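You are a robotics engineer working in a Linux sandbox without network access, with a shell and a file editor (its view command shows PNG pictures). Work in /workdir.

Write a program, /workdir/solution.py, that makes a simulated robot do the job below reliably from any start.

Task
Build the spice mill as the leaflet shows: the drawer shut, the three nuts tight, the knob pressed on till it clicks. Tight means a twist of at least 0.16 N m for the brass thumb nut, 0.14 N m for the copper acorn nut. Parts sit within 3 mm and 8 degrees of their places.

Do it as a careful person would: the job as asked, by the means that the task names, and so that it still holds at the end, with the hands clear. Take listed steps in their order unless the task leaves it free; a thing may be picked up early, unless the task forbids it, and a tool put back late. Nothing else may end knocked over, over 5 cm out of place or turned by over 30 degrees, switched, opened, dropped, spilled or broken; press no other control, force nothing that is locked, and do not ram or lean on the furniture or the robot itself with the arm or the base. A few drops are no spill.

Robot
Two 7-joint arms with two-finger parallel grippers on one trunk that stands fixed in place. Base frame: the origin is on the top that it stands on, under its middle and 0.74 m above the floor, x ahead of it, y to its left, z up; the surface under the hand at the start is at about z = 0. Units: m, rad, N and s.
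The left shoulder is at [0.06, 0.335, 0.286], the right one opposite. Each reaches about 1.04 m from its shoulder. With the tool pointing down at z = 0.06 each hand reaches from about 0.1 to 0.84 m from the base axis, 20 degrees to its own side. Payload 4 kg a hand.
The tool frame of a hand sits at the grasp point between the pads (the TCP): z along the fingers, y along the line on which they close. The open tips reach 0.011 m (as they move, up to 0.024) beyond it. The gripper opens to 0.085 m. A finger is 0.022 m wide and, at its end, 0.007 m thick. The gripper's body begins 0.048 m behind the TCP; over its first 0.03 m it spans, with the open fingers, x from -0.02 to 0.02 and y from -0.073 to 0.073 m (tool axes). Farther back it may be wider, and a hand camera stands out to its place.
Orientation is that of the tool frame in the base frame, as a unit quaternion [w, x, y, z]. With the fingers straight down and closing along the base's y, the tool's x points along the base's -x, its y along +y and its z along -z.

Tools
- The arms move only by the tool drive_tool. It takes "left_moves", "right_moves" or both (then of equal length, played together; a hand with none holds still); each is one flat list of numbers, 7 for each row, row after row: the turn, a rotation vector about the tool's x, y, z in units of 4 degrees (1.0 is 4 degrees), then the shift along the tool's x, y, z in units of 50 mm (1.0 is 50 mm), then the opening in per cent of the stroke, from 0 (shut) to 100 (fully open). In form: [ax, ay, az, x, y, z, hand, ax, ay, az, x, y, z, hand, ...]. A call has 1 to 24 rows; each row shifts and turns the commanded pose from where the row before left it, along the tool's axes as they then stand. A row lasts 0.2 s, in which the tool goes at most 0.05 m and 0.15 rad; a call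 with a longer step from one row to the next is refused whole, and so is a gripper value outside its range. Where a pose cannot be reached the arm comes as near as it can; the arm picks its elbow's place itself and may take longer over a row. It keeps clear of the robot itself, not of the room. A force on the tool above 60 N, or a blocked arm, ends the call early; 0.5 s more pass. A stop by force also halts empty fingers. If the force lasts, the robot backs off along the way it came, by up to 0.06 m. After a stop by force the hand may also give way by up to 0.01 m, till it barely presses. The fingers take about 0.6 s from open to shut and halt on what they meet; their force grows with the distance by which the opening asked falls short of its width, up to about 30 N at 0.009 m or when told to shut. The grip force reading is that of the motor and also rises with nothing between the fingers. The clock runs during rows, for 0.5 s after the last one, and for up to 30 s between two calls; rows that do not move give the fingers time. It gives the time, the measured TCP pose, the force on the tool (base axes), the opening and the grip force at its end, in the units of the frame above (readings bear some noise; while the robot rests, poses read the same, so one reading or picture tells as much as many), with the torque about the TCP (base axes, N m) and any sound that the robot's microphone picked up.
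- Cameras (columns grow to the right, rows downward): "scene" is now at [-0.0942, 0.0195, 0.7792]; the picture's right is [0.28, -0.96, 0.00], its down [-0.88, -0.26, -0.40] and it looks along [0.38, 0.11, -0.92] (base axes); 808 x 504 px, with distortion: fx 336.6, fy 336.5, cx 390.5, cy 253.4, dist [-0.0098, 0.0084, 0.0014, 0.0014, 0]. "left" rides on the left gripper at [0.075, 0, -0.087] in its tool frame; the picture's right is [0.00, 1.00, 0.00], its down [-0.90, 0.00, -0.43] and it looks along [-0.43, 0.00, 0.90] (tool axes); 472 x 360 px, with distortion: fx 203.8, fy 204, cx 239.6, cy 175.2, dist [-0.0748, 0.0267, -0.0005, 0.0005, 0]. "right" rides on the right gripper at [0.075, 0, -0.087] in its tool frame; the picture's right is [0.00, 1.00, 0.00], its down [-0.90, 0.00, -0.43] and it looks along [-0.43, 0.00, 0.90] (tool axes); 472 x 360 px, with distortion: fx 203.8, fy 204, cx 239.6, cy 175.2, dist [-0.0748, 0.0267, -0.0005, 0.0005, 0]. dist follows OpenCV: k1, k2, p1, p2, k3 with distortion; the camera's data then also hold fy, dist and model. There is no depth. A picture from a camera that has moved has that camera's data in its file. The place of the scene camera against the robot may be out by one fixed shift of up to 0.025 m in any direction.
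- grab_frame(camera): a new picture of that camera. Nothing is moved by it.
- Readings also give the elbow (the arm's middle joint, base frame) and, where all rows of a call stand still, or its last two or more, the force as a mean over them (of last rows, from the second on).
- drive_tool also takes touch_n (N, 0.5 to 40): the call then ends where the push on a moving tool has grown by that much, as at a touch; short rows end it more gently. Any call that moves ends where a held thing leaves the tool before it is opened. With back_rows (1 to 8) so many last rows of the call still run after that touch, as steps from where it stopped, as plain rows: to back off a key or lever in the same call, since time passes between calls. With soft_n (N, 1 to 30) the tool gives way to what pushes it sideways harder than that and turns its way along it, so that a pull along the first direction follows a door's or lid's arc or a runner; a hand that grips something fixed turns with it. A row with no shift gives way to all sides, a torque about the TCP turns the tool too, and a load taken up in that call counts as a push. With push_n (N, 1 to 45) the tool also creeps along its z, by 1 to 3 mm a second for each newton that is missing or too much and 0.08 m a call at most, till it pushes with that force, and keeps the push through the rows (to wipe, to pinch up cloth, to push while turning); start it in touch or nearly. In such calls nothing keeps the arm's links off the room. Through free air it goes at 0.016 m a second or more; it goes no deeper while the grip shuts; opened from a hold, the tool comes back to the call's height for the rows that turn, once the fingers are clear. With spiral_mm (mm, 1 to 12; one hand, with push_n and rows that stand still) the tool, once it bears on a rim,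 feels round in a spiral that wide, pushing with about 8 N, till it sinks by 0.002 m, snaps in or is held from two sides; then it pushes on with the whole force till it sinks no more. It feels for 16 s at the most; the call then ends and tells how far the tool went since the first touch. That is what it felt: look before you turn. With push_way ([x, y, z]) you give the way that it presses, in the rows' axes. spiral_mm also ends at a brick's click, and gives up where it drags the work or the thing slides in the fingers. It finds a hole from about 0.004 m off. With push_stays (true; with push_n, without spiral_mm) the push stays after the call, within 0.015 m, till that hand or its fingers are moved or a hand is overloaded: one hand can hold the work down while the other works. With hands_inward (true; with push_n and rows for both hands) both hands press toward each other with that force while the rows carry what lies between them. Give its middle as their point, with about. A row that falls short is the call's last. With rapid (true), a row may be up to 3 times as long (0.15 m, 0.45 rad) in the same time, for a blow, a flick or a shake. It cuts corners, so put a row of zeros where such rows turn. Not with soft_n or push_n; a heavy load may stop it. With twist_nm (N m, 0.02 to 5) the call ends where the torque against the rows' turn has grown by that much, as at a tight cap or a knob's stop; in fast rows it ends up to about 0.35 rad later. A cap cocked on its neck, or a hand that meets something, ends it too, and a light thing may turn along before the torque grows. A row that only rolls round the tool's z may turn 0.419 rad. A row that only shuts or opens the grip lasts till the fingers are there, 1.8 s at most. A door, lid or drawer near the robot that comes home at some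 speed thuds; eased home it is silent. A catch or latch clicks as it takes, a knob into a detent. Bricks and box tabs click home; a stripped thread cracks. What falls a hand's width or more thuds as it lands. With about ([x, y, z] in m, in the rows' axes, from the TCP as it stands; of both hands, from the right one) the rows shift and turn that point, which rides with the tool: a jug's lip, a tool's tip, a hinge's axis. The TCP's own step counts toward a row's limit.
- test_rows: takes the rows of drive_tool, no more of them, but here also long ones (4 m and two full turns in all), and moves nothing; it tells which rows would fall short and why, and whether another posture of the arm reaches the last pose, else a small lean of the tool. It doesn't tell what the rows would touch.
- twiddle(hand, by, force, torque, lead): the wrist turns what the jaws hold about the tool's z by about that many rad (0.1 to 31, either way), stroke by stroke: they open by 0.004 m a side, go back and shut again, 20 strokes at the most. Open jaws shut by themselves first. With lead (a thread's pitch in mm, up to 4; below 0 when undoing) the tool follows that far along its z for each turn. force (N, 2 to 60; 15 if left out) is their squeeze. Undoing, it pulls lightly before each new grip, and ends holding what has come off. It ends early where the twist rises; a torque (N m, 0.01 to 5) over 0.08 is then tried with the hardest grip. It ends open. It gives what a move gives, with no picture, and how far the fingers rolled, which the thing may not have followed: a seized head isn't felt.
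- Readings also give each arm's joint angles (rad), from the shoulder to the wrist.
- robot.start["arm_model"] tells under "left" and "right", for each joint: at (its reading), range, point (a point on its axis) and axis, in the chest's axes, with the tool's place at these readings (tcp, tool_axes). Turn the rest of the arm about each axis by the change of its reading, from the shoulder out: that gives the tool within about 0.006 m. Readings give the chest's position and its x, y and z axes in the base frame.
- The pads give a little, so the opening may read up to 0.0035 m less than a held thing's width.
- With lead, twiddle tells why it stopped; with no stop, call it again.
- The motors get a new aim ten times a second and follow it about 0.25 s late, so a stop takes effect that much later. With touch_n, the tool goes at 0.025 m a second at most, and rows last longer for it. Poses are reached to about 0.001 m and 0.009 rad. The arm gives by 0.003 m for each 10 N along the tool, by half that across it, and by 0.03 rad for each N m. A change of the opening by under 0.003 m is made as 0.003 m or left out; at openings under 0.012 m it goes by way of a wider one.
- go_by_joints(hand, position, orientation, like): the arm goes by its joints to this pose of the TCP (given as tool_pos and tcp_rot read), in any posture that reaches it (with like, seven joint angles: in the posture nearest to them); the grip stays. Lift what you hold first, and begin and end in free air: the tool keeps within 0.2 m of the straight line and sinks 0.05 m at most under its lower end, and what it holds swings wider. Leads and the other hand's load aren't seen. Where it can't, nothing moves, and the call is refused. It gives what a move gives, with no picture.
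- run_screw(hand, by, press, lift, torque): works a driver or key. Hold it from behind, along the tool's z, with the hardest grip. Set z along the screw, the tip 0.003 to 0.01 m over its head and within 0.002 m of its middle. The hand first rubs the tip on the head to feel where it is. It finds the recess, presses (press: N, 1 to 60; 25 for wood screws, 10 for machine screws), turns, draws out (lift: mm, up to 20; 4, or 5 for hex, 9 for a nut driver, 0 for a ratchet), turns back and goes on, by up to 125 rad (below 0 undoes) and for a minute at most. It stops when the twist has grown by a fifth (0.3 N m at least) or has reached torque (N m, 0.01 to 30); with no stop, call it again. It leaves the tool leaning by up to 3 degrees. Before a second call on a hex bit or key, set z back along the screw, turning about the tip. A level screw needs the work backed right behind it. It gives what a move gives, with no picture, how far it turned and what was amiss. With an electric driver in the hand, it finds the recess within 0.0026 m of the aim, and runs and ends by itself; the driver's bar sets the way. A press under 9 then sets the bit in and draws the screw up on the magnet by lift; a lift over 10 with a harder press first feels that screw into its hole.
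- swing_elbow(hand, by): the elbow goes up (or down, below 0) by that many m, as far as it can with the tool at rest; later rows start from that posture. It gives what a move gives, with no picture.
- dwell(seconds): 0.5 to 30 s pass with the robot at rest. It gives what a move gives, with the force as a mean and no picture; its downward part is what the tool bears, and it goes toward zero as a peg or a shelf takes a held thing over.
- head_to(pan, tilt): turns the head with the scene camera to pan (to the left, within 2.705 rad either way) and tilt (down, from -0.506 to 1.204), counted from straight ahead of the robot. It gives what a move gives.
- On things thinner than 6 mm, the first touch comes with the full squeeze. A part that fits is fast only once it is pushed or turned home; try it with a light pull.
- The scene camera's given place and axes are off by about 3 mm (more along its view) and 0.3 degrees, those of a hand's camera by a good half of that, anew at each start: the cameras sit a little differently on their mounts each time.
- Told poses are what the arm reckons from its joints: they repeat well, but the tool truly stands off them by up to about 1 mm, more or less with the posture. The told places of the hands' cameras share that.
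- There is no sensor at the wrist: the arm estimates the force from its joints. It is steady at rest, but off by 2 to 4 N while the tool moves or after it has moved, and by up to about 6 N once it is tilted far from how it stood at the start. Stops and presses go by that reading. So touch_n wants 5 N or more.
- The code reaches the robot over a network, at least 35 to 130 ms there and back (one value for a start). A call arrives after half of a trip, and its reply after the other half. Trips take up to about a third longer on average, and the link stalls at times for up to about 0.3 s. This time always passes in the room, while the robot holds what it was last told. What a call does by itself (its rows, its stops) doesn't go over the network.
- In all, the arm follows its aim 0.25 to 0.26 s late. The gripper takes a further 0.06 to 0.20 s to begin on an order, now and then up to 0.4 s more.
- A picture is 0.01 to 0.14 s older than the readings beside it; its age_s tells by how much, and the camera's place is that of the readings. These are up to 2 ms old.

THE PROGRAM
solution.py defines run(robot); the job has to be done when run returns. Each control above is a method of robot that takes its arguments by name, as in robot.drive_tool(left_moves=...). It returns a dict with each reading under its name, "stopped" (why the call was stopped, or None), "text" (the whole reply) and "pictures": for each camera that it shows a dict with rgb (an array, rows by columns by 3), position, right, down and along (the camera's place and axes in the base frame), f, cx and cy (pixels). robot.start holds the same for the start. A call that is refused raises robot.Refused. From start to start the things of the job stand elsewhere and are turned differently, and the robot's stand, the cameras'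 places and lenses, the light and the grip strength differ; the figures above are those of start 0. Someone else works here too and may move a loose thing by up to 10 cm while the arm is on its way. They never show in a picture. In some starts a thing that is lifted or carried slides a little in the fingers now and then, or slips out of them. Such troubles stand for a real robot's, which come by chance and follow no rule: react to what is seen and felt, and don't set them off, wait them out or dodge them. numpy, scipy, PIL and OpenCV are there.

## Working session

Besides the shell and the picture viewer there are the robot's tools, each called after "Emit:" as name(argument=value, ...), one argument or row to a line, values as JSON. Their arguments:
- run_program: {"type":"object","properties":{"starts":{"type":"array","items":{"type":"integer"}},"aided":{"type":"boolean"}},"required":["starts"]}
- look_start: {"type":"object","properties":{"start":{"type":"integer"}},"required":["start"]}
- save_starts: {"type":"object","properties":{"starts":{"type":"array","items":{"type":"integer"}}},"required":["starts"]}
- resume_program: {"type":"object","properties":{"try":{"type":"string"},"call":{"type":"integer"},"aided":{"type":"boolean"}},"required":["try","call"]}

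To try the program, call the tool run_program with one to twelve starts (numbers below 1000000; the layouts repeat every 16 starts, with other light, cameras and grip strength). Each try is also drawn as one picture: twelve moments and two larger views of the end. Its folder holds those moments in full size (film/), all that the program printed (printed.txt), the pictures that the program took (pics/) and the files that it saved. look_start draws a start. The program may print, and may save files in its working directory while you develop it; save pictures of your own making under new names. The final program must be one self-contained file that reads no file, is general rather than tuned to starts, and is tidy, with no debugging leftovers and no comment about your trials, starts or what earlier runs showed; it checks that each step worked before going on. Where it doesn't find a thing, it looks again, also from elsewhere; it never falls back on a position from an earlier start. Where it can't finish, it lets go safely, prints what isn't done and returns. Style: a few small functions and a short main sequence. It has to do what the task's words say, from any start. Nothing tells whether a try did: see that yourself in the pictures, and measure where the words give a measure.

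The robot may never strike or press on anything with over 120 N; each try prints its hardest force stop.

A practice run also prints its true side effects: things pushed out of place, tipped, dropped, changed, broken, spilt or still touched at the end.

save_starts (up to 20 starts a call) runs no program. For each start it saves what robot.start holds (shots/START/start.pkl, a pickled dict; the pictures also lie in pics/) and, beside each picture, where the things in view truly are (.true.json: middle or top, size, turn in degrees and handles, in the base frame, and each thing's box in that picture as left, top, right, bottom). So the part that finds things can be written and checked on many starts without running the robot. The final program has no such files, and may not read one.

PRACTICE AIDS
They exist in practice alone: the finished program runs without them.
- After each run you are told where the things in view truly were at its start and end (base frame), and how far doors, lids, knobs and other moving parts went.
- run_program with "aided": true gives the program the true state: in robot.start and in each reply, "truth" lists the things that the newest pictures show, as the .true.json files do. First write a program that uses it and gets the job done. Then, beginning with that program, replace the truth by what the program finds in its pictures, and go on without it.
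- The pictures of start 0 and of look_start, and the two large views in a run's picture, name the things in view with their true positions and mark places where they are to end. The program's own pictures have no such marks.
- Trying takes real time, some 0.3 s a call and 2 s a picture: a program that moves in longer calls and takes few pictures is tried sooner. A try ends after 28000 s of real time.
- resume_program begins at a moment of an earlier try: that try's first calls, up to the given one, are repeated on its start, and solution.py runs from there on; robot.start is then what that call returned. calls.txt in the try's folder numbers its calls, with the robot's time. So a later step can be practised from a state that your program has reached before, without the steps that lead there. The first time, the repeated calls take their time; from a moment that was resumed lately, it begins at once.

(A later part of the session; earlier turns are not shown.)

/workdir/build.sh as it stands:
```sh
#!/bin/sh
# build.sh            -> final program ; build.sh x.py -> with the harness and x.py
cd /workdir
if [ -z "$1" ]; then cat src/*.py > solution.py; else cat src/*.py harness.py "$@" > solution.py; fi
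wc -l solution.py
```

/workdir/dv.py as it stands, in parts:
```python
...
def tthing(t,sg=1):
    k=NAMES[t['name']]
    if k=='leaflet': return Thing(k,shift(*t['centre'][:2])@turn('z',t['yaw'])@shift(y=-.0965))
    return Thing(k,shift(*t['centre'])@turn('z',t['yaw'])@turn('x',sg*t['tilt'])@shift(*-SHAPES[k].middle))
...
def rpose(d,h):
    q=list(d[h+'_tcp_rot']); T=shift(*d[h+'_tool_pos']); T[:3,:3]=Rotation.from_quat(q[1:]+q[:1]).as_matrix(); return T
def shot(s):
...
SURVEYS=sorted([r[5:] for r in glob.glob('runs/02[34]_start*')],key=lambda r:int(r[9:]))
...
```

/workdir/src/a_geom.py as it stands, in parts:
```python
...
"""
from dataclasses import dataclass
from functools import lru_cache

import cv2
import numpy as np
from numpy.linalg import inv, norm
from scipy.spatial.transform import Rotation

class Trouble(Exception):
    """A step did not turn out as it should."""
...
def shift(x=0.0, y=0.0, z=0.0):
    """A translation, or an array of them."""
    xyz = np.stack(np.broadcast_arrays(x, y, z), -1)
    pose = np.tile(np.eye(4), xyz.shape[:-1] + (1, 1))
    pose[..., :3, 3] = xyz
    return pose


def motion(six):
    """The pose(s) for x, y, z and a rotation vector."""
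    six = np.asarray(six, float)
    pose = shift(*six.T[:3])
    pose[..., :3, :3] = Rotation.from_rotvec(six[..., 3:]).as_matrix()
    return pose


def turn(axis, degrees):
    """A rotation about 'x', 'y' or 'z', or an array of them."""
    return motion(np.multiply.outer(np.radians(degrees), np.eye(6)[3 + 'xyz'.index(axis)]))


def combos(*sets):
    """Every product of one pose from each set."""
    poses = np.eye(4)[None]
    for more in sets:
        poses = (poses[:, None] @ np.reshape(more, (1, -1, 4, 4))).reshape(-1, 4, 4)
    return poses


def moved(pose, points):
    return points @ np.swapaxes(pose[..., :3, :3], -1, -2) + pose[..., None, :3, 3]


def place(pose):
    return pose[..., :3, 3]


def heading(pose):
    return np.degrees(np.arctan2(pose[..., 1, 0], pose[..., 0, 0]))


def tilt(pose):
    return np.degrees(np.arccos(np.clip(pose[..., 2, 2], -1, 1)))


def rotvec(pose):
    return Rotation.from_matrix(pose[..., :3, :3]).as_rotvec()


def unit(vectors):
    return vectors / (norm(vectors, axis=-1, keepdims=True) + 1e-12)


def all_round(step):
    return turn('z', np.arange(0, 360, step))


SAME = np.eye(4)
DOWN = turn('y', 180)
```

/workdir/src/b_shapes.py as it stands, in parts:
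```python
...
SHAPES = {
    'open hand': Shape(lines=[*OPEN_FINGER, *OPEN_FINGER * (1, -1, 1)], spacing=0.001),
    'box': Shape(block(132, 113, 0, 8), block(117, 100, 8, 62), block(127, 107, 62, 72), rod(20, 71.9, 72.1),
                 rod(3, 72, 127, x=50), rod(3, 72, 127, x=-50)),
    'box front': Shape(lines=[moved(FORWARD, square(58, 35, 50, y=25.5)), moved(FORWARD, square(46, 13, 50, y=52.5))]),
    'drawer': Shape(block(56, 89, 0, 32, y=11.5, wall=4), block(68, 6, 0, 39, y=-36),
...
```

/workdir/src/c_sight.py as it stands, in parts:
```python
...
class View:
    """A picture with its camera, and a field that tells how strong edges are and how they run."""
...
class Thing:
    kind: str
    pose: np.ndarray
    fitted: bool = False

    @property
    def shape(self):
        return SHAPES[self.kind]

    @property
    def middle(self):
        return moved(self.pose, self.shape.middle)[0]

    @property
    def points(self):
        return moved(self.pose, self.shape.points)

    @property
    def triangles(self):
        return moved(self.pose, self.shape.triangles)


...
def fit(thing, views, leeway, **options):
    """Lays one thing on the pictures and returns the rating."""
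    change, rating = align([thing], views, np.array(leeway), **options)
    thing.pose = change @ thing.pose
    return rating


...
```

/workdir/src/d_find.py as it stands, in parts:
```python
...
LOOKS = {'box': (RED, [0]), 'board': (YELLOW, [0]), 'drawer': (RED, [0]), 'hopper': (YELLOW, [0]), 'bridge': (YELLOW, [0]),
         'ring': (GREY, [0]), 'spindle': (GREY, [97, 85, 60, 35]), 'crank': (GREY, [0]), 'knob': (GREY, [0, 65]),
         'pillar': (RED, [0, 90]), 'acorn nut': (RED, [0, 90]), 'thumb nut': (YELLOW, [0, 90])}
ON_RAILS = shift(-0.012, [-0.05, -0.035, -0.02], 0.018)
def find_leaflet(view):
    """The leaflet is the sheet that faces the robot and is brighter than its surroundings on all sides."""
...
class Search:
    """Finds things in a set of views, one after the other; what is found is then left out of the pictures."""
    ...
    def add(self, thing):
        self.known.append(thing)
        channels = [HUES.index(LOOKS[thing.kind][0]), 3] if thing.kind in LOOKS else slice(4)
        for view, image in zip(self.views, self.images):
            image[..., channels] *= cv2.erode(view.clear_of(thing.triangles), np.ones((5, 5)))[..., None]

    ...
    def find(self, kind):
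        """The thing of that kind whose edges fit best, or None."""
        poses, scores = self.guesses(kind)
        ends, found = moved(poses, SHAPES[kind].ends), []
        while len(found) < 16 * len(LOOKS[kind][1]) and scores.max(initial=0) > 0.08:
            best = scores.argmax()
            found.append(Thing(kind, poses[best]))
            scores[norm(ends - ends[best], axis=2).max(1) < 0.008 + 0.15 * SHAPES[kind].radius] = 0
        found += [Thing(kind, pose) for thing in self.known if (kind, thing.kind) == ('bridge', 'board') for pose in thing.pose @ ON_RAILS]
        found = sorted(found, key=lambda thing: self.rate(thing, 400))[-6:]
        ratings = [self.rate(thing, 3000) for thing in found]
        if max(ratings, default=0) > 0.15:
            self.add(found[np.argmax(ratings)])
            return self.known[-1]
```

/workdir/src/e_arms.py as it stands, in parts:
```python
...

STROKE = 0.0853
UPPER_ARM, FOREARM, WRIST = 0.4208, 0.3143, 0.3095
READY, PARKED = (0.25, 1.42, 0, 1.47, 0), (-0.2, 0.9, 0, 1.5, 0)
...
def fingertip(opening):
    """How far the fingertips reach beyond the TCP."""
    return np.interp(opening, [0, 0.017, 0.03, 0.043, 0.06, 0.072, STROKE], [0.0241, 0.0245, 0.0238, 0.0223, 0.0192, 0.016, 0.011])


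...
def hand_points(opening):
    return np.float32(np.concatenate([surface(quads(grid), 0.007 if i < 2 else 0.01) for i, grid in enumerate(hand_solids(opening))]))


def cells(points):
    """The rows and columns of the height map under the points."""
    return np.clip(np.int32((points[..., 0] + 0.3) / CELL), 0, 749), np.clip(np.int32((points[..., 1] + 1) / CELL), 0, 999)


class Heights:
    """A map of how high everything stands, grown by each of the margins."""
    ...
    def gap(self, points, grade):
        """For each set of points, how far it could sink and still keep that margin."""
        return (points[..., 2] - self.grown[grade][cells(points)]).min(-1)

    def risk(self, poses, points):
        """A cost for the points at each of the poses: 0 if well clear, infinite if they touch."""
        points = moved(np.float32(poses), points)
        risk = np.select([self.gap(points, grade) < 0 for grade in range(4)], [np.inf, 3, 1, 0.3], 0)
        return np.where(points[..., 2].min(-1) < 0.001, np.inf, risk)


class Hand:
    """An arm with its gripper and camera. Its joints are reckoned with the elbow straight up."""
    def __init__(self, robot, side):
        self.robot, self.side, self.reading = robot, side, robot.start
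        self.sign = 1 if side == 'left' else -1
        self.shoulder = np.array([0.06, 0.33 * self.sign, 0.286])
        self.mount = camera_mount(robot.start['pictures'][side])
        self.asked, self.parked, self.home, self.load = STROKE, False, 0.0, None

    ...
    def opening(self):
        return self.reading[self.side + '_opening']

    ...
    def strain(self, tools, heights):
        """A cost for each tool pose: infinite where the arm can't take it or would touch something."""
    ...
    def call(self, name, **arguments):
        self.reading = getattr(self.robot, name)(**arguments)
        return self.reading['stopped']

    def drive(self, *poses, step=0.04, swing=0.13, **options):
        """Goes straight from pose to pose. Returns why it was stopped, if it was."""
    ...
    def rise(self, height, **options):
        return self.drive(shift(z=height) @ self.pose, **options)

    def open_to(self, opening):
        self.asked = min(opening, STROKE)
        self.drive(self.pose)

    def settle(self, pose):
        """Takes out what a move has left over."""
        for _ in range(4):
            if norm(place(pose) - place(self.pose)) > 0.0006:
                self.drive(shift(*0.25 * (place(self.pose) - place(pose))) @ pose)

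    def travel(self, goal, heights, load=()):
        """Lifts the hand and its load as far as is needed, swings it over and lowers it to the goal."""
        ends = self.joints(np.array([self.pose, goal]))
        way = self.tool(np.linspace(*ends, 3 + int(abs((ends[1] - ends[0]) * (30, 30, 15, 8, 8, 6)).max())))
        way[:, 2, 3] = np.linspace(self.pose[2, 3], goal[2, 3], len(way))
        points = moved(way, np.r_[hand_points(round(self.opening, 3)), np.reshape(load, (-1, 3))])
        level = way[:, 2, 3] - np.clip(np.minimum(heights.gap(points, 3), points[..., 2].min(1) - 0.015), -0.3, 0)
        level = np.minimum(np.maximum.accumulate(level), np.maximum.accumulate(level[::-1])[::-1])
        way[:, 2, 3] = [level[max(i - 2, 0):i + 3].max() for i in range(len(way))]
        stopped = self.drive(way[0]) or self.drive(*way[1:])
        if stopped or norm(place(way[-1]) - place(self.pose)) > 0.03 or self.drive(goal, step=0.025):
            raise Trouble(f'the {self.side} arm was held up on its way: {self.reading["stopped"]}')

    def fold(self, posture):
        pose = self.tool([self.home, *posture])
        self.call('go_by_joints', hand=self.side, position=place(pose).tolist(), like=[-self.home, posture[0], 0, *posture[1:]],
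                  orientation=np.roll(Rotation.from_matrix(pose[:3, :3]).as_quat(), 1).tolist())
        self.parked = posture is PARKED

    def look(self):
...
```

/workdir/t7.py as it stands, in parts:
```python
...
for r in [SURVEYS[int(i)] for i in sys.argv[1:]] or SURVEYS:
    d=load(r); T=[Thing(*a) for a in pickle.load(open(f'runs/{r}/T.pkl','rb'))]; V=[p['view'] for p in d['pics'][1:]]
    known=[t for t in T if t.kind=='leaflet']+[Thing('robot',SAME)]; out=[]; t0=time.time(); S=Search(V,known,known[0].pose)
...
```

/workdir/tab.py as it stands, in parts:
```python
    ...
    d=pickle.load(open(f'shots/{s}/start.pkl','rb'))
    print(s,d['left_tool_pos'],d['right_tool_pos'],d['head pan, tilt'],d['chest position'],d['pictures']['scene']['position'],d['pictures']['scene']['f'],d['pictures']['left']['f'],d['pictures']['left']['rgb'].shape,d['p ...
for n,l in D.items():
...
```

```bash
cd /workdir; sed -i 's/max(ratings, default=0) > 0.15/max(ratings, default=0) > 0.19/' src/d_find.py
python - <<'E'
s=open('/workdir/src/a_geom.py').read()
s=s.replace('''def motion(six)''','''def mm(x=0, y=0, z=0):
    return shift(*(np.divide(value, 1000) for value in (x, y, z)))


def motion(six)''')
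s=s.replace('''SAME = np.eye(4)''','''def upright(pose):
    """The pose set level on the table."""
    return shift(*place(pose)[:2]) @ turn('z', heading(pose))


SAME = np.eye(4)''')
open('/workdir/src/a_geom.py','w').write(s)
s=open('/workdir/src/c_sight.py').read()
s=s.replace("    fitted: bool = False\n","")
open('/workdir/src/c_sight.py','w').write(s)
s=open('/workdir/src/e_arms.py').read()
s=s.replace('''    def travel(self, goal, heights, load=()):''','''    def headroom(self, poses, heights):
        """How much higher than these poses the hand and its load are clear of everything."""
        load = moved(self.grip, self.load.shape.points) if self.load else np.zeros((0, 3))
        points = moved(poses, np.r_[hand_points(round(self.opening, 3)), load])
        return np.clip(np.maximum(-heights.gap(points, 3), 0.02 - points[..., 2].min(-1)), 0, 0.3)

    def travel(self, goal, heights):''')
a=s.index('        points = moved(way'); b=s.index('        level = np.minimum')
s=s[:a]+"        level = way[:, 2, 3] + self.headroom(way, heights)\n"+s[b:]
s=s.replace("self.asked, self.parked, self.home, self.load = STROKE, False, 0.0, None","self.asked, self.parked, self.home = STROKE, False, 0.0\n        self.load, self.grip = None, SAME")
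s=s.replace('''        return self.reading['stopped']

    def drive''','''        if self.load and self.opening < GRIPS[self.load.kind].width - 0.006:
            kind, self.load = self.load.kind, None
            raise Trouble(f'the {kind} slipped out of the fingers')
        return self.reading['stopped']

    def drive''')
s=s.replace('''    def open_to''','''    def press(self, force, rows=2, **options):
        """Pushes straight down."""
        self.drive(*[self.pose] * rows, push_n=force, push_way=(-self.pose[2, :3]).tolist(), **options)

    def open_to''')
s=s.replace('''def cells(''','''Grip = namedtuple('Grip', 'spots width depth')
# Where a part may be gripped, how wide it is there, and how far the fingertips go past that spot.
GRIPS = {
    'box': Grip(combos(all_round(180), mm(0, 35.1, 67), all_round(180)), 0.0368, 0.008),
    'drawer': Grip(mm(0, -20, 23) @ turn('z', [90, 270]), 0.0561, 0.011),
    'spindle': Grip(mm(z=[62, 48, 78]), 0.0095, 0.005),
    'ring': Grip(mm(z=19), 0.0493, 0.005),
    'hopper': Grip(mm(z=33), 0.071, 0.008),
    'pillar': Grip(mm(z=29), 0.0163, 0.012),
    'bridge': Grip(mm(z=4), 0.0205, 0.005),
    'thumb nut': Grip(mm(z=9), 0.0225, 0.005),
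    'crank': Grip(mm(z=6) @ all_round(180), 0.018, 0.0035),
    'acorn nut': Grip(mm(z=8), 0.0205, 0.005),
    'knob': Grip(mm(z=18), 0.0288, 0.009),
}


@lru_cache(None)
def grips(kind):
    """The tool's poses on a part, at all slants that keep the hand itself off the part; and a cost for each."""
    spots, width, depth = GRIPS[kind]
    body, part, found = hand_points(width + PLAY), KDTree(SHAPES[kind].points), []
    body = body[body[:, 2] < fingertip(width) - 0.04]
    for spot, slant, shallow in product(spots.reshape(-1, 4, 4), range(-90, 91, 15), (0, 1)):
        pose = spot @ turn('y', slant) @ DOWN @ shift(0.006 * shallow * np.sign(slant), 0, depth * (1 - 0.3 * shallow) - fingertip(width))
        if part.query(moved(pose, body), distance_upper_bound=0.01)[0].min() > 0.004:
            found.append((pose, 0.7 * shallow + abs(slant) / 45))
    return [np.array(column) for column in zip(*found)]


def twins(kind):
    """The turns that leave a part as it was."""
    ends = [SAME, mm(z=41) @ DOWN] if kind == 'pillar' else SAME
    return combos(all_round(15 if SHAPES[kind].round else 180 if kind == 'bridge' else 360), ends)


def cells(''')
s=s.replace("STROKE = 0.0853\n","STROKE, PLAY = 0.0853, 0.011\n")
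open('/workdir/src/e_arms.py','w').write(s)
s=open('/workdir/src/a_geom.py').read()
s=s.replace("from dataclasses","from collections import namedtuple\nfrom dataclasses").replace("import lru_cache\n","import lru_cache\nfrom itertools import product\n").replace("from scipy.spatial.transform","from scipy.spatial import KDTree\nfrom scipy.spatial.transform")
open('/workdir/src/a_geom.py','w').write(s)
E
cat > src/f_bench.py <<'E'
# ---------------------------------------------------------------- the bench

GENTLY = {'step': 0.003, 'touch_n': 6}
REGRIP = 5


class Bench:
    """The two hands and all that is known about the table. The mill is the box and what is fitted to it."""

    def __init__(self, robot):
        self.robot, self.hands = robot, [Hand(robot, side) for side in ('left', 'right')]
        self.fixed, self.loose, self.mill, self.reserved = [Thing('robot', SAME)], [], [], []

    @property
    def things(self):
        return self.fixed + self.loose + self.mill

    @property
    def area(self):
        return self.the('leaflet').pose

    def the(self, kind):
        for thing in self.things:
            if thing.kind == kind:
                return thing
        raise Trouble(f'no {kind} is to be seen')

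    def heights(self, *without):
        return Heights([thing for thing in self.things if thing not in without])

    def other(self, hand):
        return self.hands[hand is self.hands[0]]

    def park(self, hand):
        if not hand.parked:
            hand.travel(hand.tool([hand.home, *READY]), self.heights())
            hand.fold(PARKED)

    def use(self, hand):
        self.park(self.other(hand))
        if hand.parked:
            hand.fold(READY)

    # ------------------------------------------------------------ looking

    def find_bearings(self):
        """Finds the leaflet, which marks the back of the table, and a place of rest for each arm."""
        picture, (pan, dip) = self.robot.start['pictures']['scene'], self.robot.start['head pan, tilt']
        for aside in (0.5, -0.5, 0, 0):
            if leaflet := find_leaflet(View(picture)):
                self.fixed.append(Thing('leaflet', upright(leaflet.pose)))
                break
            self.robot.head_to(pan=pan + aside, tilt=dip - 0.2)
            picture = self.robot.grab_frame(camera='scene')['pictures']['scene']
        for hand in self.hands:
            hand.home = 0.1
            while (inv(self.area) @ hand.tool([hand.home, *READY]))[1, 3] > 0.03 and hand.home > -0.6:
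                hand.home -= 0.05
            hand.rise(0.42 - hand.pose[2, 3])
            hand.fold(PARKED)

    def look_at(self, point, distance, ways=combos(all_round(15), turn('y', [-25, -12, 0, 15, 30]))):
        """Takes a picture of the point, if a hand can get there."""
        heights = self.heights()
        poses = combos(shift(*point), ways, DOWN, shift(*-moved(self.hands[0].mount, np.array([0, 0, distance]))[0]))
        cost = np.array([hand.strain(poses, heights) + hand.parked for hand in self.hands])
        cost += 10 * heights.risk(shift(z=-0.03) @ poses, 1.2 * hand_points(STROKE))
        if np.isinf(cost.min()):
            return []
        hand, pose = self.hands[cost.argmin() // len(poses)], poses[cost.argmin() % len(poses)]
        self.use(hand)
        hand.asked = STROKE
        hand.travel(pose, heights)
        return [hand.look()]

    def survey(self):
        """Looks over the whole table, more closely if something is missing, and finds every part anew."""
        views = []
        for across, along in (((-0.36, -0.12, 0.12, 0.36), (-0.36, -0.1)), ((-0.48, -0.24, 0, 0.24, 0.48), (-0.45, -0.25, -0.05))):
            spots = moved(self.area, np.array(list(product(across, along, [0]))))
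            for spot in sorted(spots, key=lambda spot: spot[1] / (spot[0] + 0.2)):
                views += self.look_at(spot, 0.33)
            fit(self.the('leaflet'), views, (0.02, 0.02, 0, 0, 0, 0.03), tries=4000)
            search = Search(views, self.fixed, self.area)
            if self.mill:
                self.follow_mill(search.find('box'))
            for thing in self.mill[1:]:
                search.add(thing)
            wanted = Counter([*LOOKS, 'pillar', 'thumb nut']) - Counter(thing.kind for thing in self.mill)
            found = [search.find(kind) for kind in wanted.elements()]
            self.loose = [thing for thing in found if thing]
            if all(found):
                break

    def follow_mill(self, box):
        """Takes over a new pose of the box, which may have been found back to front."""
        if box:
            change = min(box.pose @ all_round(180) @ inv(self.mill[0].pose), key=lambda change: abs(heading(change)))
            for thing in self.mill:
                thing.pose = change @ thing.pose

    def see_mill(self, view):
        """Corrects the mill's pose by a picture from close by."""
        self.follow_mill(Thing('box', upright(self.mill[0].pose)))
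        steady = [thing for thing in self.mill if thing.kind not in ('drawer', 'crank', 'knob')]
        for leeway in ((0.008, 0.008, 0, 0, 0, 0.08), (0.002, 0.002, 0.002, 0, 0, 0.02)):
            change, rating = align(steady, [view], np.array(leeway), self.things)
            self.follow_mill(Thing('box', change @ self.mill[0].pose))
        if rating < 0.13:
            raise Trouble('the mill is no longer where it was')

    # ------------------------------------------------------------ planning

    def costs(self, tools, opening, heights):
        """What each of these tool poses costs each hand."""
        cost = np.array([hand.strain(tools, heights) + hand.strain(shift(z=0.07) @ tools, heights) for hand in self.hands]) / 2
        able = np.isfinite(cost).any(0)
        sight = moved(tools[able], np.linspace((0.01, 0, 0), place(self.hands[0].mount), 15))
        cost[:, able] += heights.risk(shift(z=0.002) @ tools[able], hand_points(opening)) + 2 * (heights.gap(sight, 2) < 0)
        return cost

    def holds(self, kind, pose, heights):
        """For each hand and grip, the cost and the tool's pose of the best way to hold a part at that pose."""
        tools = combos(pose, twins(kind), grips(kind)[0])
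        cost = self.costs(tools, GRIPS[kind].width + PLAY, heights).reshape(2, len(twins(kind)), -1)
        return cost.min(1) + grips(kind)[1] / 2, tools[cost.argmin(1) * cost.shape[2] + np.arange(cost.shape[2])]

    def free_spots(self, thing):
        """Some roomy places where the thing can lie."""
        heights = Heights([other for other in self.things if other is not thing] + self.reserved)
        rest = turn('x', LOOKS[thing.kind][1][0]) @ shift(*-thing.shape.middle)
        rest[2, 3] -= moved(rest, thing.shape.points)[:, 2].min()
        poses = combos(self.area, shift(*np.mgrid[-0.45:0.46:0.025, -0.5:-0.08:0.025]), all_round(360 if thing.shape.round and not tilt(rest) else 45), rest)
        middles, points = moved(poses, thing.shape.middle[None])[:, 0], moved(poses, thing.shape.points[::20])
        cost = norm(middles - (0.4, 0, 0), axis=1) + 0.3 * (heights.gap(points, 4) < 0) + 9 * (heights.gap(points, 3) < 0)
        spots = []
        while len(spots) < 12 and cost.min() < 9:
            spots.append(poses[cost.argmin()])
            cost[(norm(middles - middles[cost.argmin()], axis=1) < 0.12) & np.isclose(heading(poses), heading(spots[-1]))] = 9
        return spots

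    def fetch(self, thing, goals, barred=0):
        """Takes the thing in a grip that suits the goals; sets it down in between if that is better. Returns the hand."""
        for _ in range(3):
            heights = self.heights(thing)
            start, tools = self.holds(thing.kind, thing.pose, heights)
            end = np.mean([self.holds(thing.kind, goal, heights)[0] for goal in goals], 0) + np.where(barred, np.inf, 0)
            cost, stop = start + end, None
            for spot in self.free_spots(thing) if cost.min() > end.min() + REGRIP else []:
                between = self.holds(thing.kind, spot, heights)[0]
                detour = start + between + REGRIP + (between + end).min()
                if detour.min() < cost.min():
                    cost, stop = detour, spot
            hand = self.pick(thing, cost, tools)
            if stop is None:
                return hand
            self.put_down(hand, stop)
        raise Trouble(f'no grip on the {thing.kind} suits its seat')

    def put_aside(self, thing):
        heights = self.heights(thing)
        start, tools = self.holds(thing.kind, thing.pose, heights)
        cost, spot = min(((start + self.holds(thing.kind, spot, heights)[0], spot) for spot in self.free_spots(thing)), key=lambda way: way[0].min())
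        self.put_down(self.pick(thing, cost, tools), spot)

    # ------------------------------------------------------------ handling

    def pick(self, thing, cost, tools):
        """Takes the thing in the cheapest of these ways. Returns the hand."""
        if np.isinf(cost.min()):
            raise Trouble(f'the {thing.kind} cannot be gripped where it lies')
        best = np.unravel_index(cost.argmin(), cost.shape)
        hand, grip, heights, width = self.hands[best[0]], inv(thing.pose) @ tools[best], self.heights(), GRIPS[thing.kind].width
        self.use(hand)
        hand.open_to(STROKE)
        above, views = hand.headroom(tools[best], heights), []
        for height in (above + 0.05, above):
            hand.travel(shift(z=height) @ thing.pose @ grip, heights)
            views.append(hand.look())
            turning = 0 if thing.shape.round and tilt(thing.pose) < 10 else 0.08
            if fit(thing, views, (0.006, 0.006, 0, 0, 0, turning), others=self.things) < 0.15:
                raise Trouble(f'the {thing.kind} is no longer where it was')
        hand.asked = min(width + PLAY, STROKE)
        hand.drive(shift(z=above) @ thing.pose @ grip)
        hand.drive(thing.pose @ grip, step=0.005, touch_n=8)
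        if norm(place(hand.pose) - place(thing.pose @ grip)) > 0.004:
            raise Trouble(f'the fingers met something on their way to the {thing.kind}')
        hand.settle(thing.pose @ grip)
        hand.open_to(0)
        if abs(hand.opening - width) > 0.004:
            raise Trouble(f'the fingers did not close on the {thing.kind}')
        hand.load, hand.grip = thing, inv(grip)
        hand.grip[[0, 2], 3] = (inv(hand.pose) @ thing.pose)[[0, 2], 3]
        hand.rise(0.02, step=0.007)
        return hand

    def carry(self, hand, goal):
        """Brings the load to just above the goal and sees how it sits in the fingers. Returns its turn and the picture."""
        thing, heights = hand.load, self.heights(hand.load)
        tools = goal @ twins(thing.kind) @ inv(hand.grip)
        cost = [self.costs(shift(z=lift) @ tools, GRIPS[thing.kind].width + PLAY, heights)[self.hands.index(hand)] + 2000 * lift for lift in (0, 0.006)]
        if np.isinf(np.min(cost)):
            raise Trouble(f'the {thing.kind} cannot be set down as it is held')
        best = np.argmin(cost) % len(tools)
        hand.travel(shift(z=hand.headroom(tools[best], heights)) @ tools[best], heights)
        view = hand.look()
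        thing.pose = hand.pose @ hand.grip
        across = hand.pose[:3, 1]
        frame = shift(*place(hand.pose @ shift(z=0.017))) @ turn('z', np.degrees(np.arctan2(-across[0], across[1])))
        long = thing.shape.radius > 0.04 and thing.kind != 'hopper'
        fit(thing, [view], (0.004, 0.0005, 0.0005, 0, 0.06 * long, 0.04 * (thing.kind == 'bridge')), frame=frame)
        hand.grip = inv(hand.pose) @ thing.pose
        return twins(thing.kind)[best], view

    def lower(self, hand, goal):
        """Lowers the load from straight above till it bears. Returns how far above the goal it then is."""
        tool = goal @ inv(hand.grip)
        hand.settle(shift(z=hand.pose[2, 3] - tool[2, 3] - 0.008) @ tool)
        hand.drive(shift(z=-0.002) @ tool, **GENTLY)
        return hand.pose[2, 3] - tool[2, 3]

    def let_go(self, hand):
        """Opens the fingers a little and draws them away upward."""
        if hand.load:
            hand.load.pose, hand.load = hand.pose @ hand.grip, None
        hand.open_to(hand.opening + PLAY)
        hand.rise(hand.headroom(hand.pose, self.heights()), step=0.01)
        hand.open_to(STROKE)

    def put_down(self, hand, spot):
        thing = hand.load
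        if self.lower(hand, spot @ self.carry(hand, spot)[0]) > 0.007:
            raise Trouble(f'the {thing.kind} met something as it was set down')
        self.let_go(hand)
        thing.pose = spot
        fit(thing, [hand.look()], (0.008, 0.008, 0, 0, 0, 0.1), others=self.things)


E
cat > src/g_job.py <<'E'
# ---------------------------------------------------------------- the steps

DRAWER_OUT, DRAWER_HALF, DRAWER_SHUT = mm(0, [-120, -58, -18], [9.5, 9.5, 8])
THREAD = 0.006


def slanted(kind):
    """Which of a part's grips are not straight from above."""
    return tilt(grips(kind)[0]) < 179


def find_front(bench, box):
    """Looks at both long sides of the box, for the one with the opening."""
    ratings = []
    for pose in box.pose @ all_round(180):
        ways = combos(turn('z', heading(pose) + np.array([-30, 0, 30])), np.r_[turn('z', -90) @ turn('y', [15, 30]), turn('z', 90) @ turn('y', [-60])])
        views = bench.look_at(place(pose @ mm(0, -50, 35)), 0.27, ways)
        ratings.append(fit(Thing('box front', pose), views, (0.002, 0.002, 0.001, 0, 0, 0), others=bench.things) if views else 0.15)
    box.pose = box.pose @ all_round(180)[np.argmax(ratings)]


def choose_site(bench, box):
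    """A pose for the box that both hands reach and where the drawer can go in; and the parts in the way there."""
    sites = np.r_[[box.pose], combos(shift(*np.mgrid[0.3:0.53:0.02, -0.12:0.13:0.02]), all_round(15))]
    shifted = np.arange(len(sites)) > 0
    cost = 3 * shifted + (norm((place(sites) - (0.41, 0, 0)) / (0.13, 0.11, 1), axis=1)) ** 4 + (heading(inv(box.pose) @ sites) / 150) ** 2
    cost += 99 * ((inv(bench.area) @ sites @ DRAWER_OUT)[:, 1, 3] < -0.55)
    in_way = {}
    for thing in bench.things:
        if thing is not box:
            points = thing.points[thing.points[:, 2] < 0.1]
            x, y, _ = np.moveaxis(moved(np.float32(inv(sites)), np.float32(points[::len(points) // 600 + 1])), -1, 0)
            lane = (abs(x) < 0.06) & (abs(y + 0.125) < 0.068) & (thing.kind != 'drawer')
            beside = ((abs(x) < 0.082) & (abs(y) < 0.072)).any(1)
            in_way[thing] = lane.any(1) | shifted & (beside | beside[0] & (thing.kind == 'spindle'))
            cost += in_way[thing] * (3 if thing.kind in GRIPS else 99)
    best = cost.argmin()
    return sites[best], [thing for thing in in_way if in_way[thing][best] and thing.kind in GRIPS]


def stand_box(bench):
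    box = bench.the('box')
    find_front(bench, box)
    site, in_way = choose_site(bench, box)
    bench.reserved = [Thing('box', site), Thing('drawer', site @ DRAWER_OUT)]
    for thing in sorted(in_way, key=lambda thing: thing.kind != 'spindle'):
        bench.put_aside(thing)
    if not np.allclose(site, box.pose):
        bench.put_down(bench.fetch(box, [site]), site)
    bench.loose.remove(box)
    bench.mill, bench.reserved = [box], []


def offer(bench, hand, seat, base='box'):
    """Sets the load on its seat, feeling round for it if it stands on a rim."""
    twin, view = bench.carry(hand, bench.the(base).pose @ seat)
    bench.see_mill(view)
    if base == 'crank':
        see_crank(bench, view)
    goal = bench.the(base).pose @ seat @ twin
    if bench.lower(hand, goal) > 0.004:
        hand.press(8, spiral_mm=5)
        hand.rise(goal[2, 3] - (hand.pose @ hand.grip)[2, 3] - 0.002, **GENTLY)
    if (hand.pose @ hand.grip)[2, 3] - goal[2, 3] > 0.005:
        raise Trouble(f'the {hand.load.kind} did not go on')


def check_seated(bench, hand, thing, seat, base='box'):
    """Lets go, and counts the thing to the mill if a picture shows it on its seat."""
    bench.let_go(hand)
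    view = hand.look()
    bench.see_mill(view)
    thing.pose = pose = bench.the(base).pose @ seat
    rating = fit(thing, [view], (0.001, 0.001, 0.006, 0, 0, 0), others=bench.things)
    if rating < 0.05:
        raise Trouble(f'the {thing.kind} is not on its seat')
    thing.pose = pose
    bench.loose.remove(thing)
    bench.mill.append(thing)


def take(bench, kind, goals, barred=0):
    thing = bench.the(kind)
    if thing not in bench.loose:
        raise Trouble(f'no loose {kind} is to be seen')
    return thing, bench.fetch(thing, np.reshape(goals, (-1, 4, 4)), barred)


def put_on(bench, kind, seat):
    thing, hand = take(bench, kind, bench.the('box').pose @ seat)
    offer(bench, hand, seat)
    check_seated(bench, hand, thing, seat)


def insert_drawer(bench):
    box = bench.the('box')
    drawer, hand = take(bench, 'drawer', box.pose @ [DRAWER_OUT, DRAWER_HALF])
    bench.see_mill(bench.carry(hand, box.pose @ DRAWER_OUT)[1])
    hand.drive(box.pose @ DRAWER_OUT @ inv(hand.grip), **GENTLY)
    hand.settle(box.pose @ DRAWER_OUT @ inv(hand.grip))
    if hand.drive(box.pose @ DRAWER_HALF @ inv(hand.grip), **GENTLY):
        hand.drive(box.pose @ DRAWER_OUT @ inv(hand.grip), step=0.005)
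        raise Trouble('the drawer did not go in')
    check_seated(bench, hand, drawer, mm(z=-1.5) @ DRAWER_HALF)


def point_at(bench, tools, hands=(0, 1)):
    """Chooses the hand and the pose for shut fingers."""
    cost = bench.costs(tools, 0, bench.heights())
    if np.isinf(cost.min()):
        raise Trouble('the fingers cannot get there')
    return bench.hands[cost.argmin() // len(tools)], tools[cost.argmin() % len(tools)]


def shut_drawer(bench):
    """Pushes on the drawer's knob with shut fingers till a picture shows it shut."""
    box, drawer = bench.the('box'), bench.the('drawer')
    hand, tool = point_at(bench, combos(drawer.pose @ mm(0, -82, 10), turn('x', [0, 20, 40]), turn('z', [90, 270]), DOWN, shift(z=-fingertip(0))))
    poise = inv(drawer.pose) @ tool
    bench.use(hand)
    for _ in range(4):
        hand.travel(shift(z=0.07) @ drawer.pose @ poise, bench.heights())
        view = hand.look()
        bench.see_mill(view)
        fit(drawer, [view], (0, 0.008, 0, 0, 0, 0), frame=drawer.pose, others=bench.things)
        if norm(place(drawer.pose) - place(box.pose @ DRAWER_SHUT)) < 0.0012:
            return
        hand.open_to(0)
        hand.drive(drawer.pose @ poise, **GENTLY)
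        fingers = moved(poise, hand_points(0))
        slack = -0.056 - fingers[abs(fingers[:, 2] - 0.02) < 0.005, 1].max()
        hand.drive(box.pose @ DRAWER_SHUT @ shift(y=slack + 0.002) @ poise, step=0.003, touch_n=12)
        drawer.pose = box.pose @ DRAWER_SHUT
        hand.drive(drawer.pose @ poise, shift(z=0.07) @ drawer.pose @ poise, step=0.015)
        hand.open_to(STROKE)
    raise Trouble('the drawer does not shut')


def helping(bench, helper, tools, axis, opening):
    """What these poses cost a hand that must keep clear of the other one, which turns about the upright axis."""
    points = moved(tools, hand_points(opening)[::3]) - axis
    room = norm(points[..., :2], axis=-1) - np.interp(points[..., 2], [0, 0.04, 0.08, 0.09], [0.035, 0.055, 0.085, 0.12])
    aside = helper.sign * (place(tools) - WRIST * tools[:, :3, 2] - axis)[:, 1]
    return np.where((room.min(1) > 0) & (aside > 0.1), helper.strain(tools, bench.heights()), np.inf)


def reach_in(bench, helper, tools, cost, opening):
    """Brings the second hand in from the side. Returns the way back."""
    if np.isinf(cost.min()):
        raise Trouble('the second hand cannot reach the mill')
    tool = tools[cost.argmin()]
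    outside = shift(*-0.06 * unit(tool[:2, 2])) @ tool
    helper.fold(READY)
    helper.open_to(opening)
    helper.travel(outside, bench.heights(bench.other(helper).load))
    helper.drive(tool, step=0.005, touch_n=10)
    return tool, outside


def hold_box(bench, helper, axis):
    """Presses the box down on the table, on a corner of its top."""
    corners = bench.the('box').pose @ mm([50, 50, -50, -50], [40, -40, 40, -40], 90)
    tools = combos(corners, all_round(15), turn('y', [35, 50]), DOWN, all_round(90), shift(z=-fingertip(0)))
    cost = helping(bench, helper, tools, axis, 0) + bench.costs(tools, 0, bench.heights())[bench.hands.index(helper)]
    back = reach_in(bench, helper, tools, cost, 0)
    helper.rise(-0.02, **GENTLY)
    helper.press(14, rows=6, push_stays=True)
    return back


def forks(cranks):
    """The tool's poses that have the end of such a crank between the open fingers."""
    return combos(cranks, mm(66), turn('y', [70]), DOWN, shift(z=-fingertip(0.027)))


def hold_crank(bench, helper, axis):
    tools = forks(bench.the('crank').pose)
    return reach_in(bench, helper, tools, helper.strain(tools, bench.heights()), 0.027)


def screw_on(bench, kind, seat, torque, steady):
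    """Starts a nut on its thread and turns it tight, while the other hand steadies what it is screwed to."""
    barred = np.zeros((2, 1), bool)
    if steady is hold_crank:
        barred[int(bench.the('crank').pose[1, 0] < 0)] = True
    nut, hand = take(bench, kind, bench.the('box').pose @ seat, slanted(kind) | barred)
    offer(bench, hand, shift(z=THREAD) @ seat)
    helper, top = bench.other(hand), hand.pose[2, 3]
    back = steady(bench, helper, place(bench.the('box').pose @ seat))
    nut.pose, hand.load = bench.the('box').pose @ seat, None
    for _ in range(5):
        stopped = hand.call('twiddle', hand=hand.side, by=31, lead=1.0, torque=torque)
        if stopped:
            break
    hand.asked = hand.opening
    helper.drive(*back, step=0.01)
    bench.park(helper)
    if 'rose to the torque' not in str(stopped):
        raise Trouble(f'the {kind} did not come tight')
    check_seated(bench, hand, nut, seat)


def see_crank(bench, view):
    """Corrects the crank's turn by a picture, and returns it in degrees from the box's long side."""
    crank = bench.the('crank')
    for leeway in (0.25, 0.05):
        fit(crank, [view], (0, 0, 0, 0, 0, leeway), frame=crank.pose, others=bench.things)
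    return heading(inv(bench.the('box').pose) @ crank.pose)


def fit_crank(bench):
    """Turns the crank on the spindle till it drops on the square, and leaves it where a hand can hold it."""
    box, seats = bench.the('box'), mm(z=142.5) @ all_round(5)
    cost = np.array([helping(bench, helper, forks(box.pose @ seats), place(box.pose @ mm(z=152)), 0.027)
                     - 5 * norm(bench.the('acorn nut').middle - helper.shoulder) for helper in bench.hands])
    seat = seats[(cost + np.roll(cost, 2, 1) + np.roll(cost, -2, 1)).argmin() % len(seats)]
    crank, hand = take(bench, 'crank', box.pose @ seat @ turn('z', [-50, 50]), slanted('crank'))
    offer(bench, hand, mm(z=8.5) @ seat @ turn('z', -50))
    for _ in range(2):
        hand.drive(hand.pose @ hand.grip @ turn('z', 50) @ inv(hand.grip), swing=0.04, push_n=4)
        if (hand.pose @ hand.grip)[2, 3] < 0.146:
            break
    else:
        raise Trouble('the crank did not drop on the square')
    hand.drive(hand.pose @ hand.grip @ turn('z', heading(inv(hand.pose @ hand.grip) @ box.pose @ seat)) @ inv(hand.grip), swing=0.06)
    check_seated(bench, hand, crank, seat)
    see_crank(bench, hand.look())


def turn_crank(bench):
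    """Turns the crank by its nut till it points along the box, as in the leaflet."""
    nut = bench.the('acorn nut')
    cost, tools = bench.holds(nut.kind, shift(z=0.002) @ nut.pose, bench.heights(nut, bench.the('spindle')))
    cost = cost + 99 * slanted(nut.kind) + [[hand.parked] for hand in bench.hands]
    best = np.unravel_index(cost.argmin(), cost.shape)
    hand, grip = bench.hands[best[0]], inv(nut.pose) @ tools[best]
    bench.use(hand)
    for _ in range(6):
        hand.travel(shift(z=0.07) @ nut.pose @ grip, bench.heights())
        view = hand.look()
        bench.see_mill(view)
        off = np.clip(see_crank(bench, view), -100, 100)
        if abs(off) < 3:
            return
        first, last = nut.pose @ turn('z', [off / 2, -off / 2]) @ grip
        hand.asked = GRIPS[nut.kind].width + PLAY
        hand.drive(shift(z=0.03) @ first)
        hand.drive(first, **GENTLY)
        hand.open_to(0)
        hand.drive(last, swing=0.08)
        bench.the('crank').pose = bench.the('crank').pose @ turn('z', -off)
        bench.let_go(hand)
    raise Trouble('the crank does not turn')


def press_on_knob(bench):
    seat = mm(72, 0, 9)
    knob, hand = take(bench, 'knob', bench.the('crank').pose @ seat, slanted('knob'))
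    offer(bench, hand, mm(z=4) @ seat, 'crank')
    top = shift(z=0.031 + fingertip(0) - hand.grip[2, 3]) @ hand.pose
    hand.press(16, rows=8)
    if 'snap' not in hand.reading['text']:
        bench.let_go(hand)
        hand.open_to(0)
        hand.drive(top, **GENTLY)
        for force in (22, 30, 38, 45):
            hand.press(force, rows=8)
            if 'snap' in hand.reading['text']:
                break
    check_seated(bench, hand, knob, seat, 'crank')


STEPS = [
    ('box stood ready', stand_box),
    ('drawer in', insert_drawer),
    ('drawer shut', shut_drawer),
    ('spindle in', put_on, 'spindle', mm(z=46)),
    ('burr ring in', put_on, 'ring', mm(z=60)),
    ('hopper on', put_on, 'hopper', mm(z=75)),
    ('first pillar on', put_on, 'pillar', mm(50, 0, 72)),
    ('second pillar on', put_on, 'pillar', mm(-50, 0, 72)),
    ('bridge on', put_on, 'bridge', mm(z=113)),
    ('first thumb nut tight', screw_on, 'thumb nut', mm(50, 0, 121), 0.28, hold_box),
    ('second thumb nut tight', screw_on, 'thumb nut', mm(-50, 0, 121), 0.28, hold_box),
    ('crank on', fit_crank),
    ('acorn nut tight', screw_on, 'acorn nut', mm(z=152), 0.25, hold_crank),
    ('crank turned along the box', turn_crank),
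    ('knob pressed on', press_on_knob),
    ('drawer still shut', shut_drawer),
]


def free_hands(bench):
    """Draws both hands clear and lays down what they hold."""
    for hand in sorted(bench.hands, key=lambda hand: bool(hand.load)):
        if hand.load:
            bench.use(hand)
            heights = bench.heights(hand.load)
            hand.rise(hand.headroom(hand.pose, heights), step=0.005)
            bench.put_down(hand, min(bench.free_spots(hand.load), key=lambda spot: bench.costs(
                spot @ twins(hand.load.kind) @ inv(hand.grip), GRIPS[hand.load.kind].width + PLAY, heights)[bench.hands.index(hand)].min()))
        elif not hand.parked:
            bench.let_go(hand)


def attempt(bench, name, step, *arguments):
    """Does a step; after a mishap it looks over the table again and has another go."""
    for again in range(3):
        try:
            if again:
                free_hands(bench)
                bench.survey()
            step(bench, *arguments)
            return True
        except (Trouble, bench.robot.Refused) as trouble:
            print(f'{name}: {trouble}')
    return False


def run(robot):
    bench = Bench(robot)
    bench.find_bearings()
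    bench.survey()
    for done, step in enumerate(STEPS):
        if not attempt(bench, *step):
            print('Not done:', ', '.join(name for name, *_ in STEPS[done:]))
            free_hands(bench)
            break
    for hand in bench.hands:
        bench.park(hand)
E
sed -i 's/from collections import namedtuple/from collections import Counter, namedtuple/' src/a_geom.py
cat > harness.py <<'E'


import pickle, time, builtins, traceback, sys
np.set_printoptions(precision=4, suppress=True, linewidth=170)
NAMES={'wooden mill box':'box','small wooden drawer':'drawer','steel burr spindle':'spindle','iron burr ring':'ring','brass hopper':'hopper','brass bridge bar':'bridge','copper pillar':'pillar','steel crank':'crank','brass thumb nut':'thumb nut','copper acorn nut':'acorn nut','black crank knob':'knob','wooden parts board':'board','leaflet':'leaflet'}
SPY=None
def log(*a):
    with open('log.txt','a') as f: builtins.print(f'[{SPY.n} {SPY.last["time"]:.0f}s p{len(SPY.pics)-1}]',*a,file=f)
def print(*a):
    log('PRINT',*a); builtins.print(f'[{SPY.n}]',*[str(x)[:150] for x in a])
class Spy:
    def __init__(s,robot):
        s.r=robot; s.start=robot.start; s.Refused=robot.Refused; s.last=robot.start; s.pics=[]; s.n=0; s.drift=0; s.bench=None
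    def __getattr__(s,name):
        def f(**k):
            s.n+=1
            r=getattr(s.r,name)(**k)
            if name=='grab_frame':
                p=dict(r['pictures'][k['camera']]); p.update(cam=k['camera'],n=s.n,truth=r.get('truth'),read={a:b for a,b in s.last.items() if a not in('pictures','text','truth','arm_model')},
                    why=[x.name for x in traceback.extract_stack()][-6:-2],things=[(t.kind,t.pose.copy(),t in s.bench.mill) for t in s.bench.things],
                    loads={h.side:(h.load.kind,h.grip.copy()) for h in s.bench.hands if h.load})
                s.pics.append(p)
            elif name!='test_rows':
                s.last=r; h=k.get('hand') or ('left' if 'left_moves' in k else 'right')
                if r['stopped'] or name=='twiddle' or 'push_n' in k: log('  ',name,h,{a:b for a,b in k.items() if a in('push_n','spiral_mm','touch_n')},r[h+'_tool_pos'],r[h+'_ft_force'],r[h+'_opening'],str(r['stopped'])[:100],r.get('fingers rolled',''),r.get(f'the {h} tool went since the first touch',''))
                for l in r['text'].split('\n'):
                    if 'heard' in l: log('  ',l)
                q=r[h+'_joint angles']
                if abs(q[2])>max(0.8,s.drift+0.2) and s.n>6: s.drift=abs(q[2]); log('   drift',h,q)
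            return r
        return f
def versus(t):
    T=[x for x in (SPY.pics[-1]['truth'] or []) if NAMES.get(x['name'])==t.kind] if SPY.pics else []
    if not T: return ''
    x=min(T,key=lambda x:norm(t.middle-x['centre']))
    return f"err {(1000*(t.middle-x['centre'])).round(1)}"+('' if t.shape.round else f" yaw {(heading(t.pose)-x['yaw']+90)%360-90:.1f}")+(f" tilt {tilt(t.pose):.1f}/{x['tilt']}" if x['tilt'] or tilt(t.pose)>1 else '')
_align=align
def align(things,views,*a,**k):
    c,r=_align(things,views,*a,**k); who=[x.name for x in traceback.extract_stack()[-4:-1] if x.name!='fit'][-1]
    if who not in('rate','camera_mount','find_leaflet','<listcomp>') and not(who=='see_mill' and a[0][2]==0):
        t=Thing(things[0].kind,c@things[0].pose)
        log('  ',who,t.kind,f'{r:.2f} moved',(1000*(t.middle-things[0].middle)).round(1),f'{np.degrees(norm(rotvec(c))):.1f}',versus(t))
    return c,r
def wrap(cls,name,show):
    f=getattr(cls,name)
    def g(self,*a,**k):
        r=f(self,*a,**k); log(' ',name,*show(self,r,*a)); return r
    setattr(cls,name,g)
wrap(Bench,'pick',lambda b,h,t,c,tools:(t.kind,h.side,f'cost {c.min():.1f} tilt {180-tilt(h.pose):.0f} w {h.opening}',place(h.pose)))
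wrap(Bench,'lower',lambda b,r,h,g:(f'left {1000*r:.1f} tilt {180-tilt(h.pose):.0f}',))
wrap(Bench,'put_down',lambda b,r,h,s:(place(s),))
wrap(Bench,'survey',lambda b,r:(len(b.loose)+len(b.mill),))
_init=Bench.__init__
def init(self,robot): _init(self,robot); SPY.bench=self
Bench.__init__=init
_attempt=attempt
def attempt(bench,name,*a):
    log('STEP',name); return _attempt(bench,name,*a)
_run=run
def run(robot):
    global SPY
    SPY=Spy(robot)
    try: _run(SPY)
    except Exception: log(traceback.format_exc()); print('CRASH',traceback.format_exc()[-140:])
    finally:
        log('END cpu',time.process_time())
        pickle.dump(dict(start=SPY.start,pics=SPY.pics,mounts={h.side:h.mount for h in SPY.bench.hands}),open('log.pkl','wb'))
E
./build.sh /dev/null; df -h /workdir | tail -1
```

```text
1304 solution.py
/dev/vda        252G  1.9G   80G   3% /
```

```bash
cd /workdir; wc -l src/*; cat > mock.py <<'E'
import dv
from dv import *
import traceback
class Mock:
    class Refused(Exception): pass
    def __init__(s,n):
        s.start=pickle.load(open(f'shots/{n}/start.pkl','rb')); s.T={h:rpose(s.start,h) for h in('left','right')}; s.w={'left':.0853,'right':.0853}; s.width=0; s.t=0
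        T={}
        for m in(n,n+16):
          for c in('scene','left','right'):
            for t in json.load(open(f'shots/{m}/pics/000_{c}.true.json'))['things']:
                if not any(k[0]==t['name'] and norm(np.subtract(k[1],t['centre']))<.02 for k in T): T[t['name'],tuple(t['centre'])]=t
        s.things=[tthing(t) for t in T.values()]
        for r in SURVEYS:
            if int(r[9:])==n: s.things=[Thing(*a) for a in pickle.load(open(f'runs/{r}/T.pkl','rb'))]
    def rep(s,stopped=None):
        d=dict(stopped=stopped,text='heard: snap',time=s.t)
        for h,T in s.T.items(): d[h+'_tool_pos']=place(T); d[h+'_tcp_rot']=np.roll(Rotation.from_matrix(T[:3,:3]).as_quat(),1); d[h+'_opening']=s.w[h]; d[h+'_ft_force']=[0,0,0]
        return d
    def drive_tool(s,**k):
        for h in s.T:
            for r in np.reshape(k.get(h+'_moves',[]),(-1,7)):
                s.T[h]=s.T[h]@motion(np.r_[r[3:6]*.05,np.radians(r[:3]*4)]); s.t+=.2
                if r[6]>0: s.w[h]=r[6]*.000853
                elif s.w[h]>s.width+.005: s.w[h]=s.width
                if k.get('push_n')==4: s.T[h][2,3]-=.0004
        s.t+=.6; return s.rep()
    def go_by_joints(s,hand,position,orientation,like):
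        s.T[hand]=rpose({'a_tool_pos':position,'a_tcp_rot':orientation},'a'); s.t+=6; return s.rep()
    def twiddle(s,hand,**k): s.T[hand][2,3]-=.006; s.w[hand]=.03; s.t+=150; return s.rep('rose to the torque')
dv.align=lambda *a,**k:(SAME,.4)
Hand.look=lambda s:None
dv.find_leaflet=lambda v:[t for t in R.things if t.kind=='leaflet'][0]
def survey(b,*a):
    if not b.loose and not b.mill: b.loose=[t for t in R.things if t.kind!='leaflet']
Bench.survey=survey
_pick=Bench.pick
def pick(b,t,c,tools):
    R.width=GRIPS[t.kind].width; h=_pick(b,t,c,tools); print(f"{t.kind[:4]}:{h.side[0]}{c.min():.0f}"+(f"/{180-tilt(h.pose):.0f}°" if tilt(h.pose)<179 else ''),end=' ',flush=True); return h
Bench.pick=pick
_lg=Bench.let_go
def lg(b,h,*a): R.width=0; return _lg(b,h,*a)
Bench.let_go=lg
for n in map(int,sys.argv[1:]):
    R=Mock(n); t0=time.time(); print(n,len(R.things),end=': ')
    try: run(R)
    except Exception: print(traceback.format_exc()[-700:])
    print(f'sim {R.t:.0f} cpu {time.time()-t0:.0f}',flush=True)
E
python mock.py 13
```

```text
   94 src/a_geom.py
  130 src/b_shapes.py
  123 src/c_sight.py
  102 src/d_find.py
  220 src/e_arms.py
  238 src/f_bench.py
  330 src/g_job.py
 1237 total
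13 15: draw:r2/15° spin:r7/30° ring:r7/30° hopp:l2 pill:l3 pill:r5/15° brid:l3/15° thum:r1 thum:r1 second thumb nut tight: the second hand cannot reach the mill
thum:r1 second thumb nut tight: the second hand cannot reach the mill
thum:r1 second thumb nut tight: the second hand cannot reach the mill
Not done: second thumb nut tight, crank on, acorn nut tight, crank turned along the box, knob pressed on, drawer still shut
sim 689 cpu 6
```

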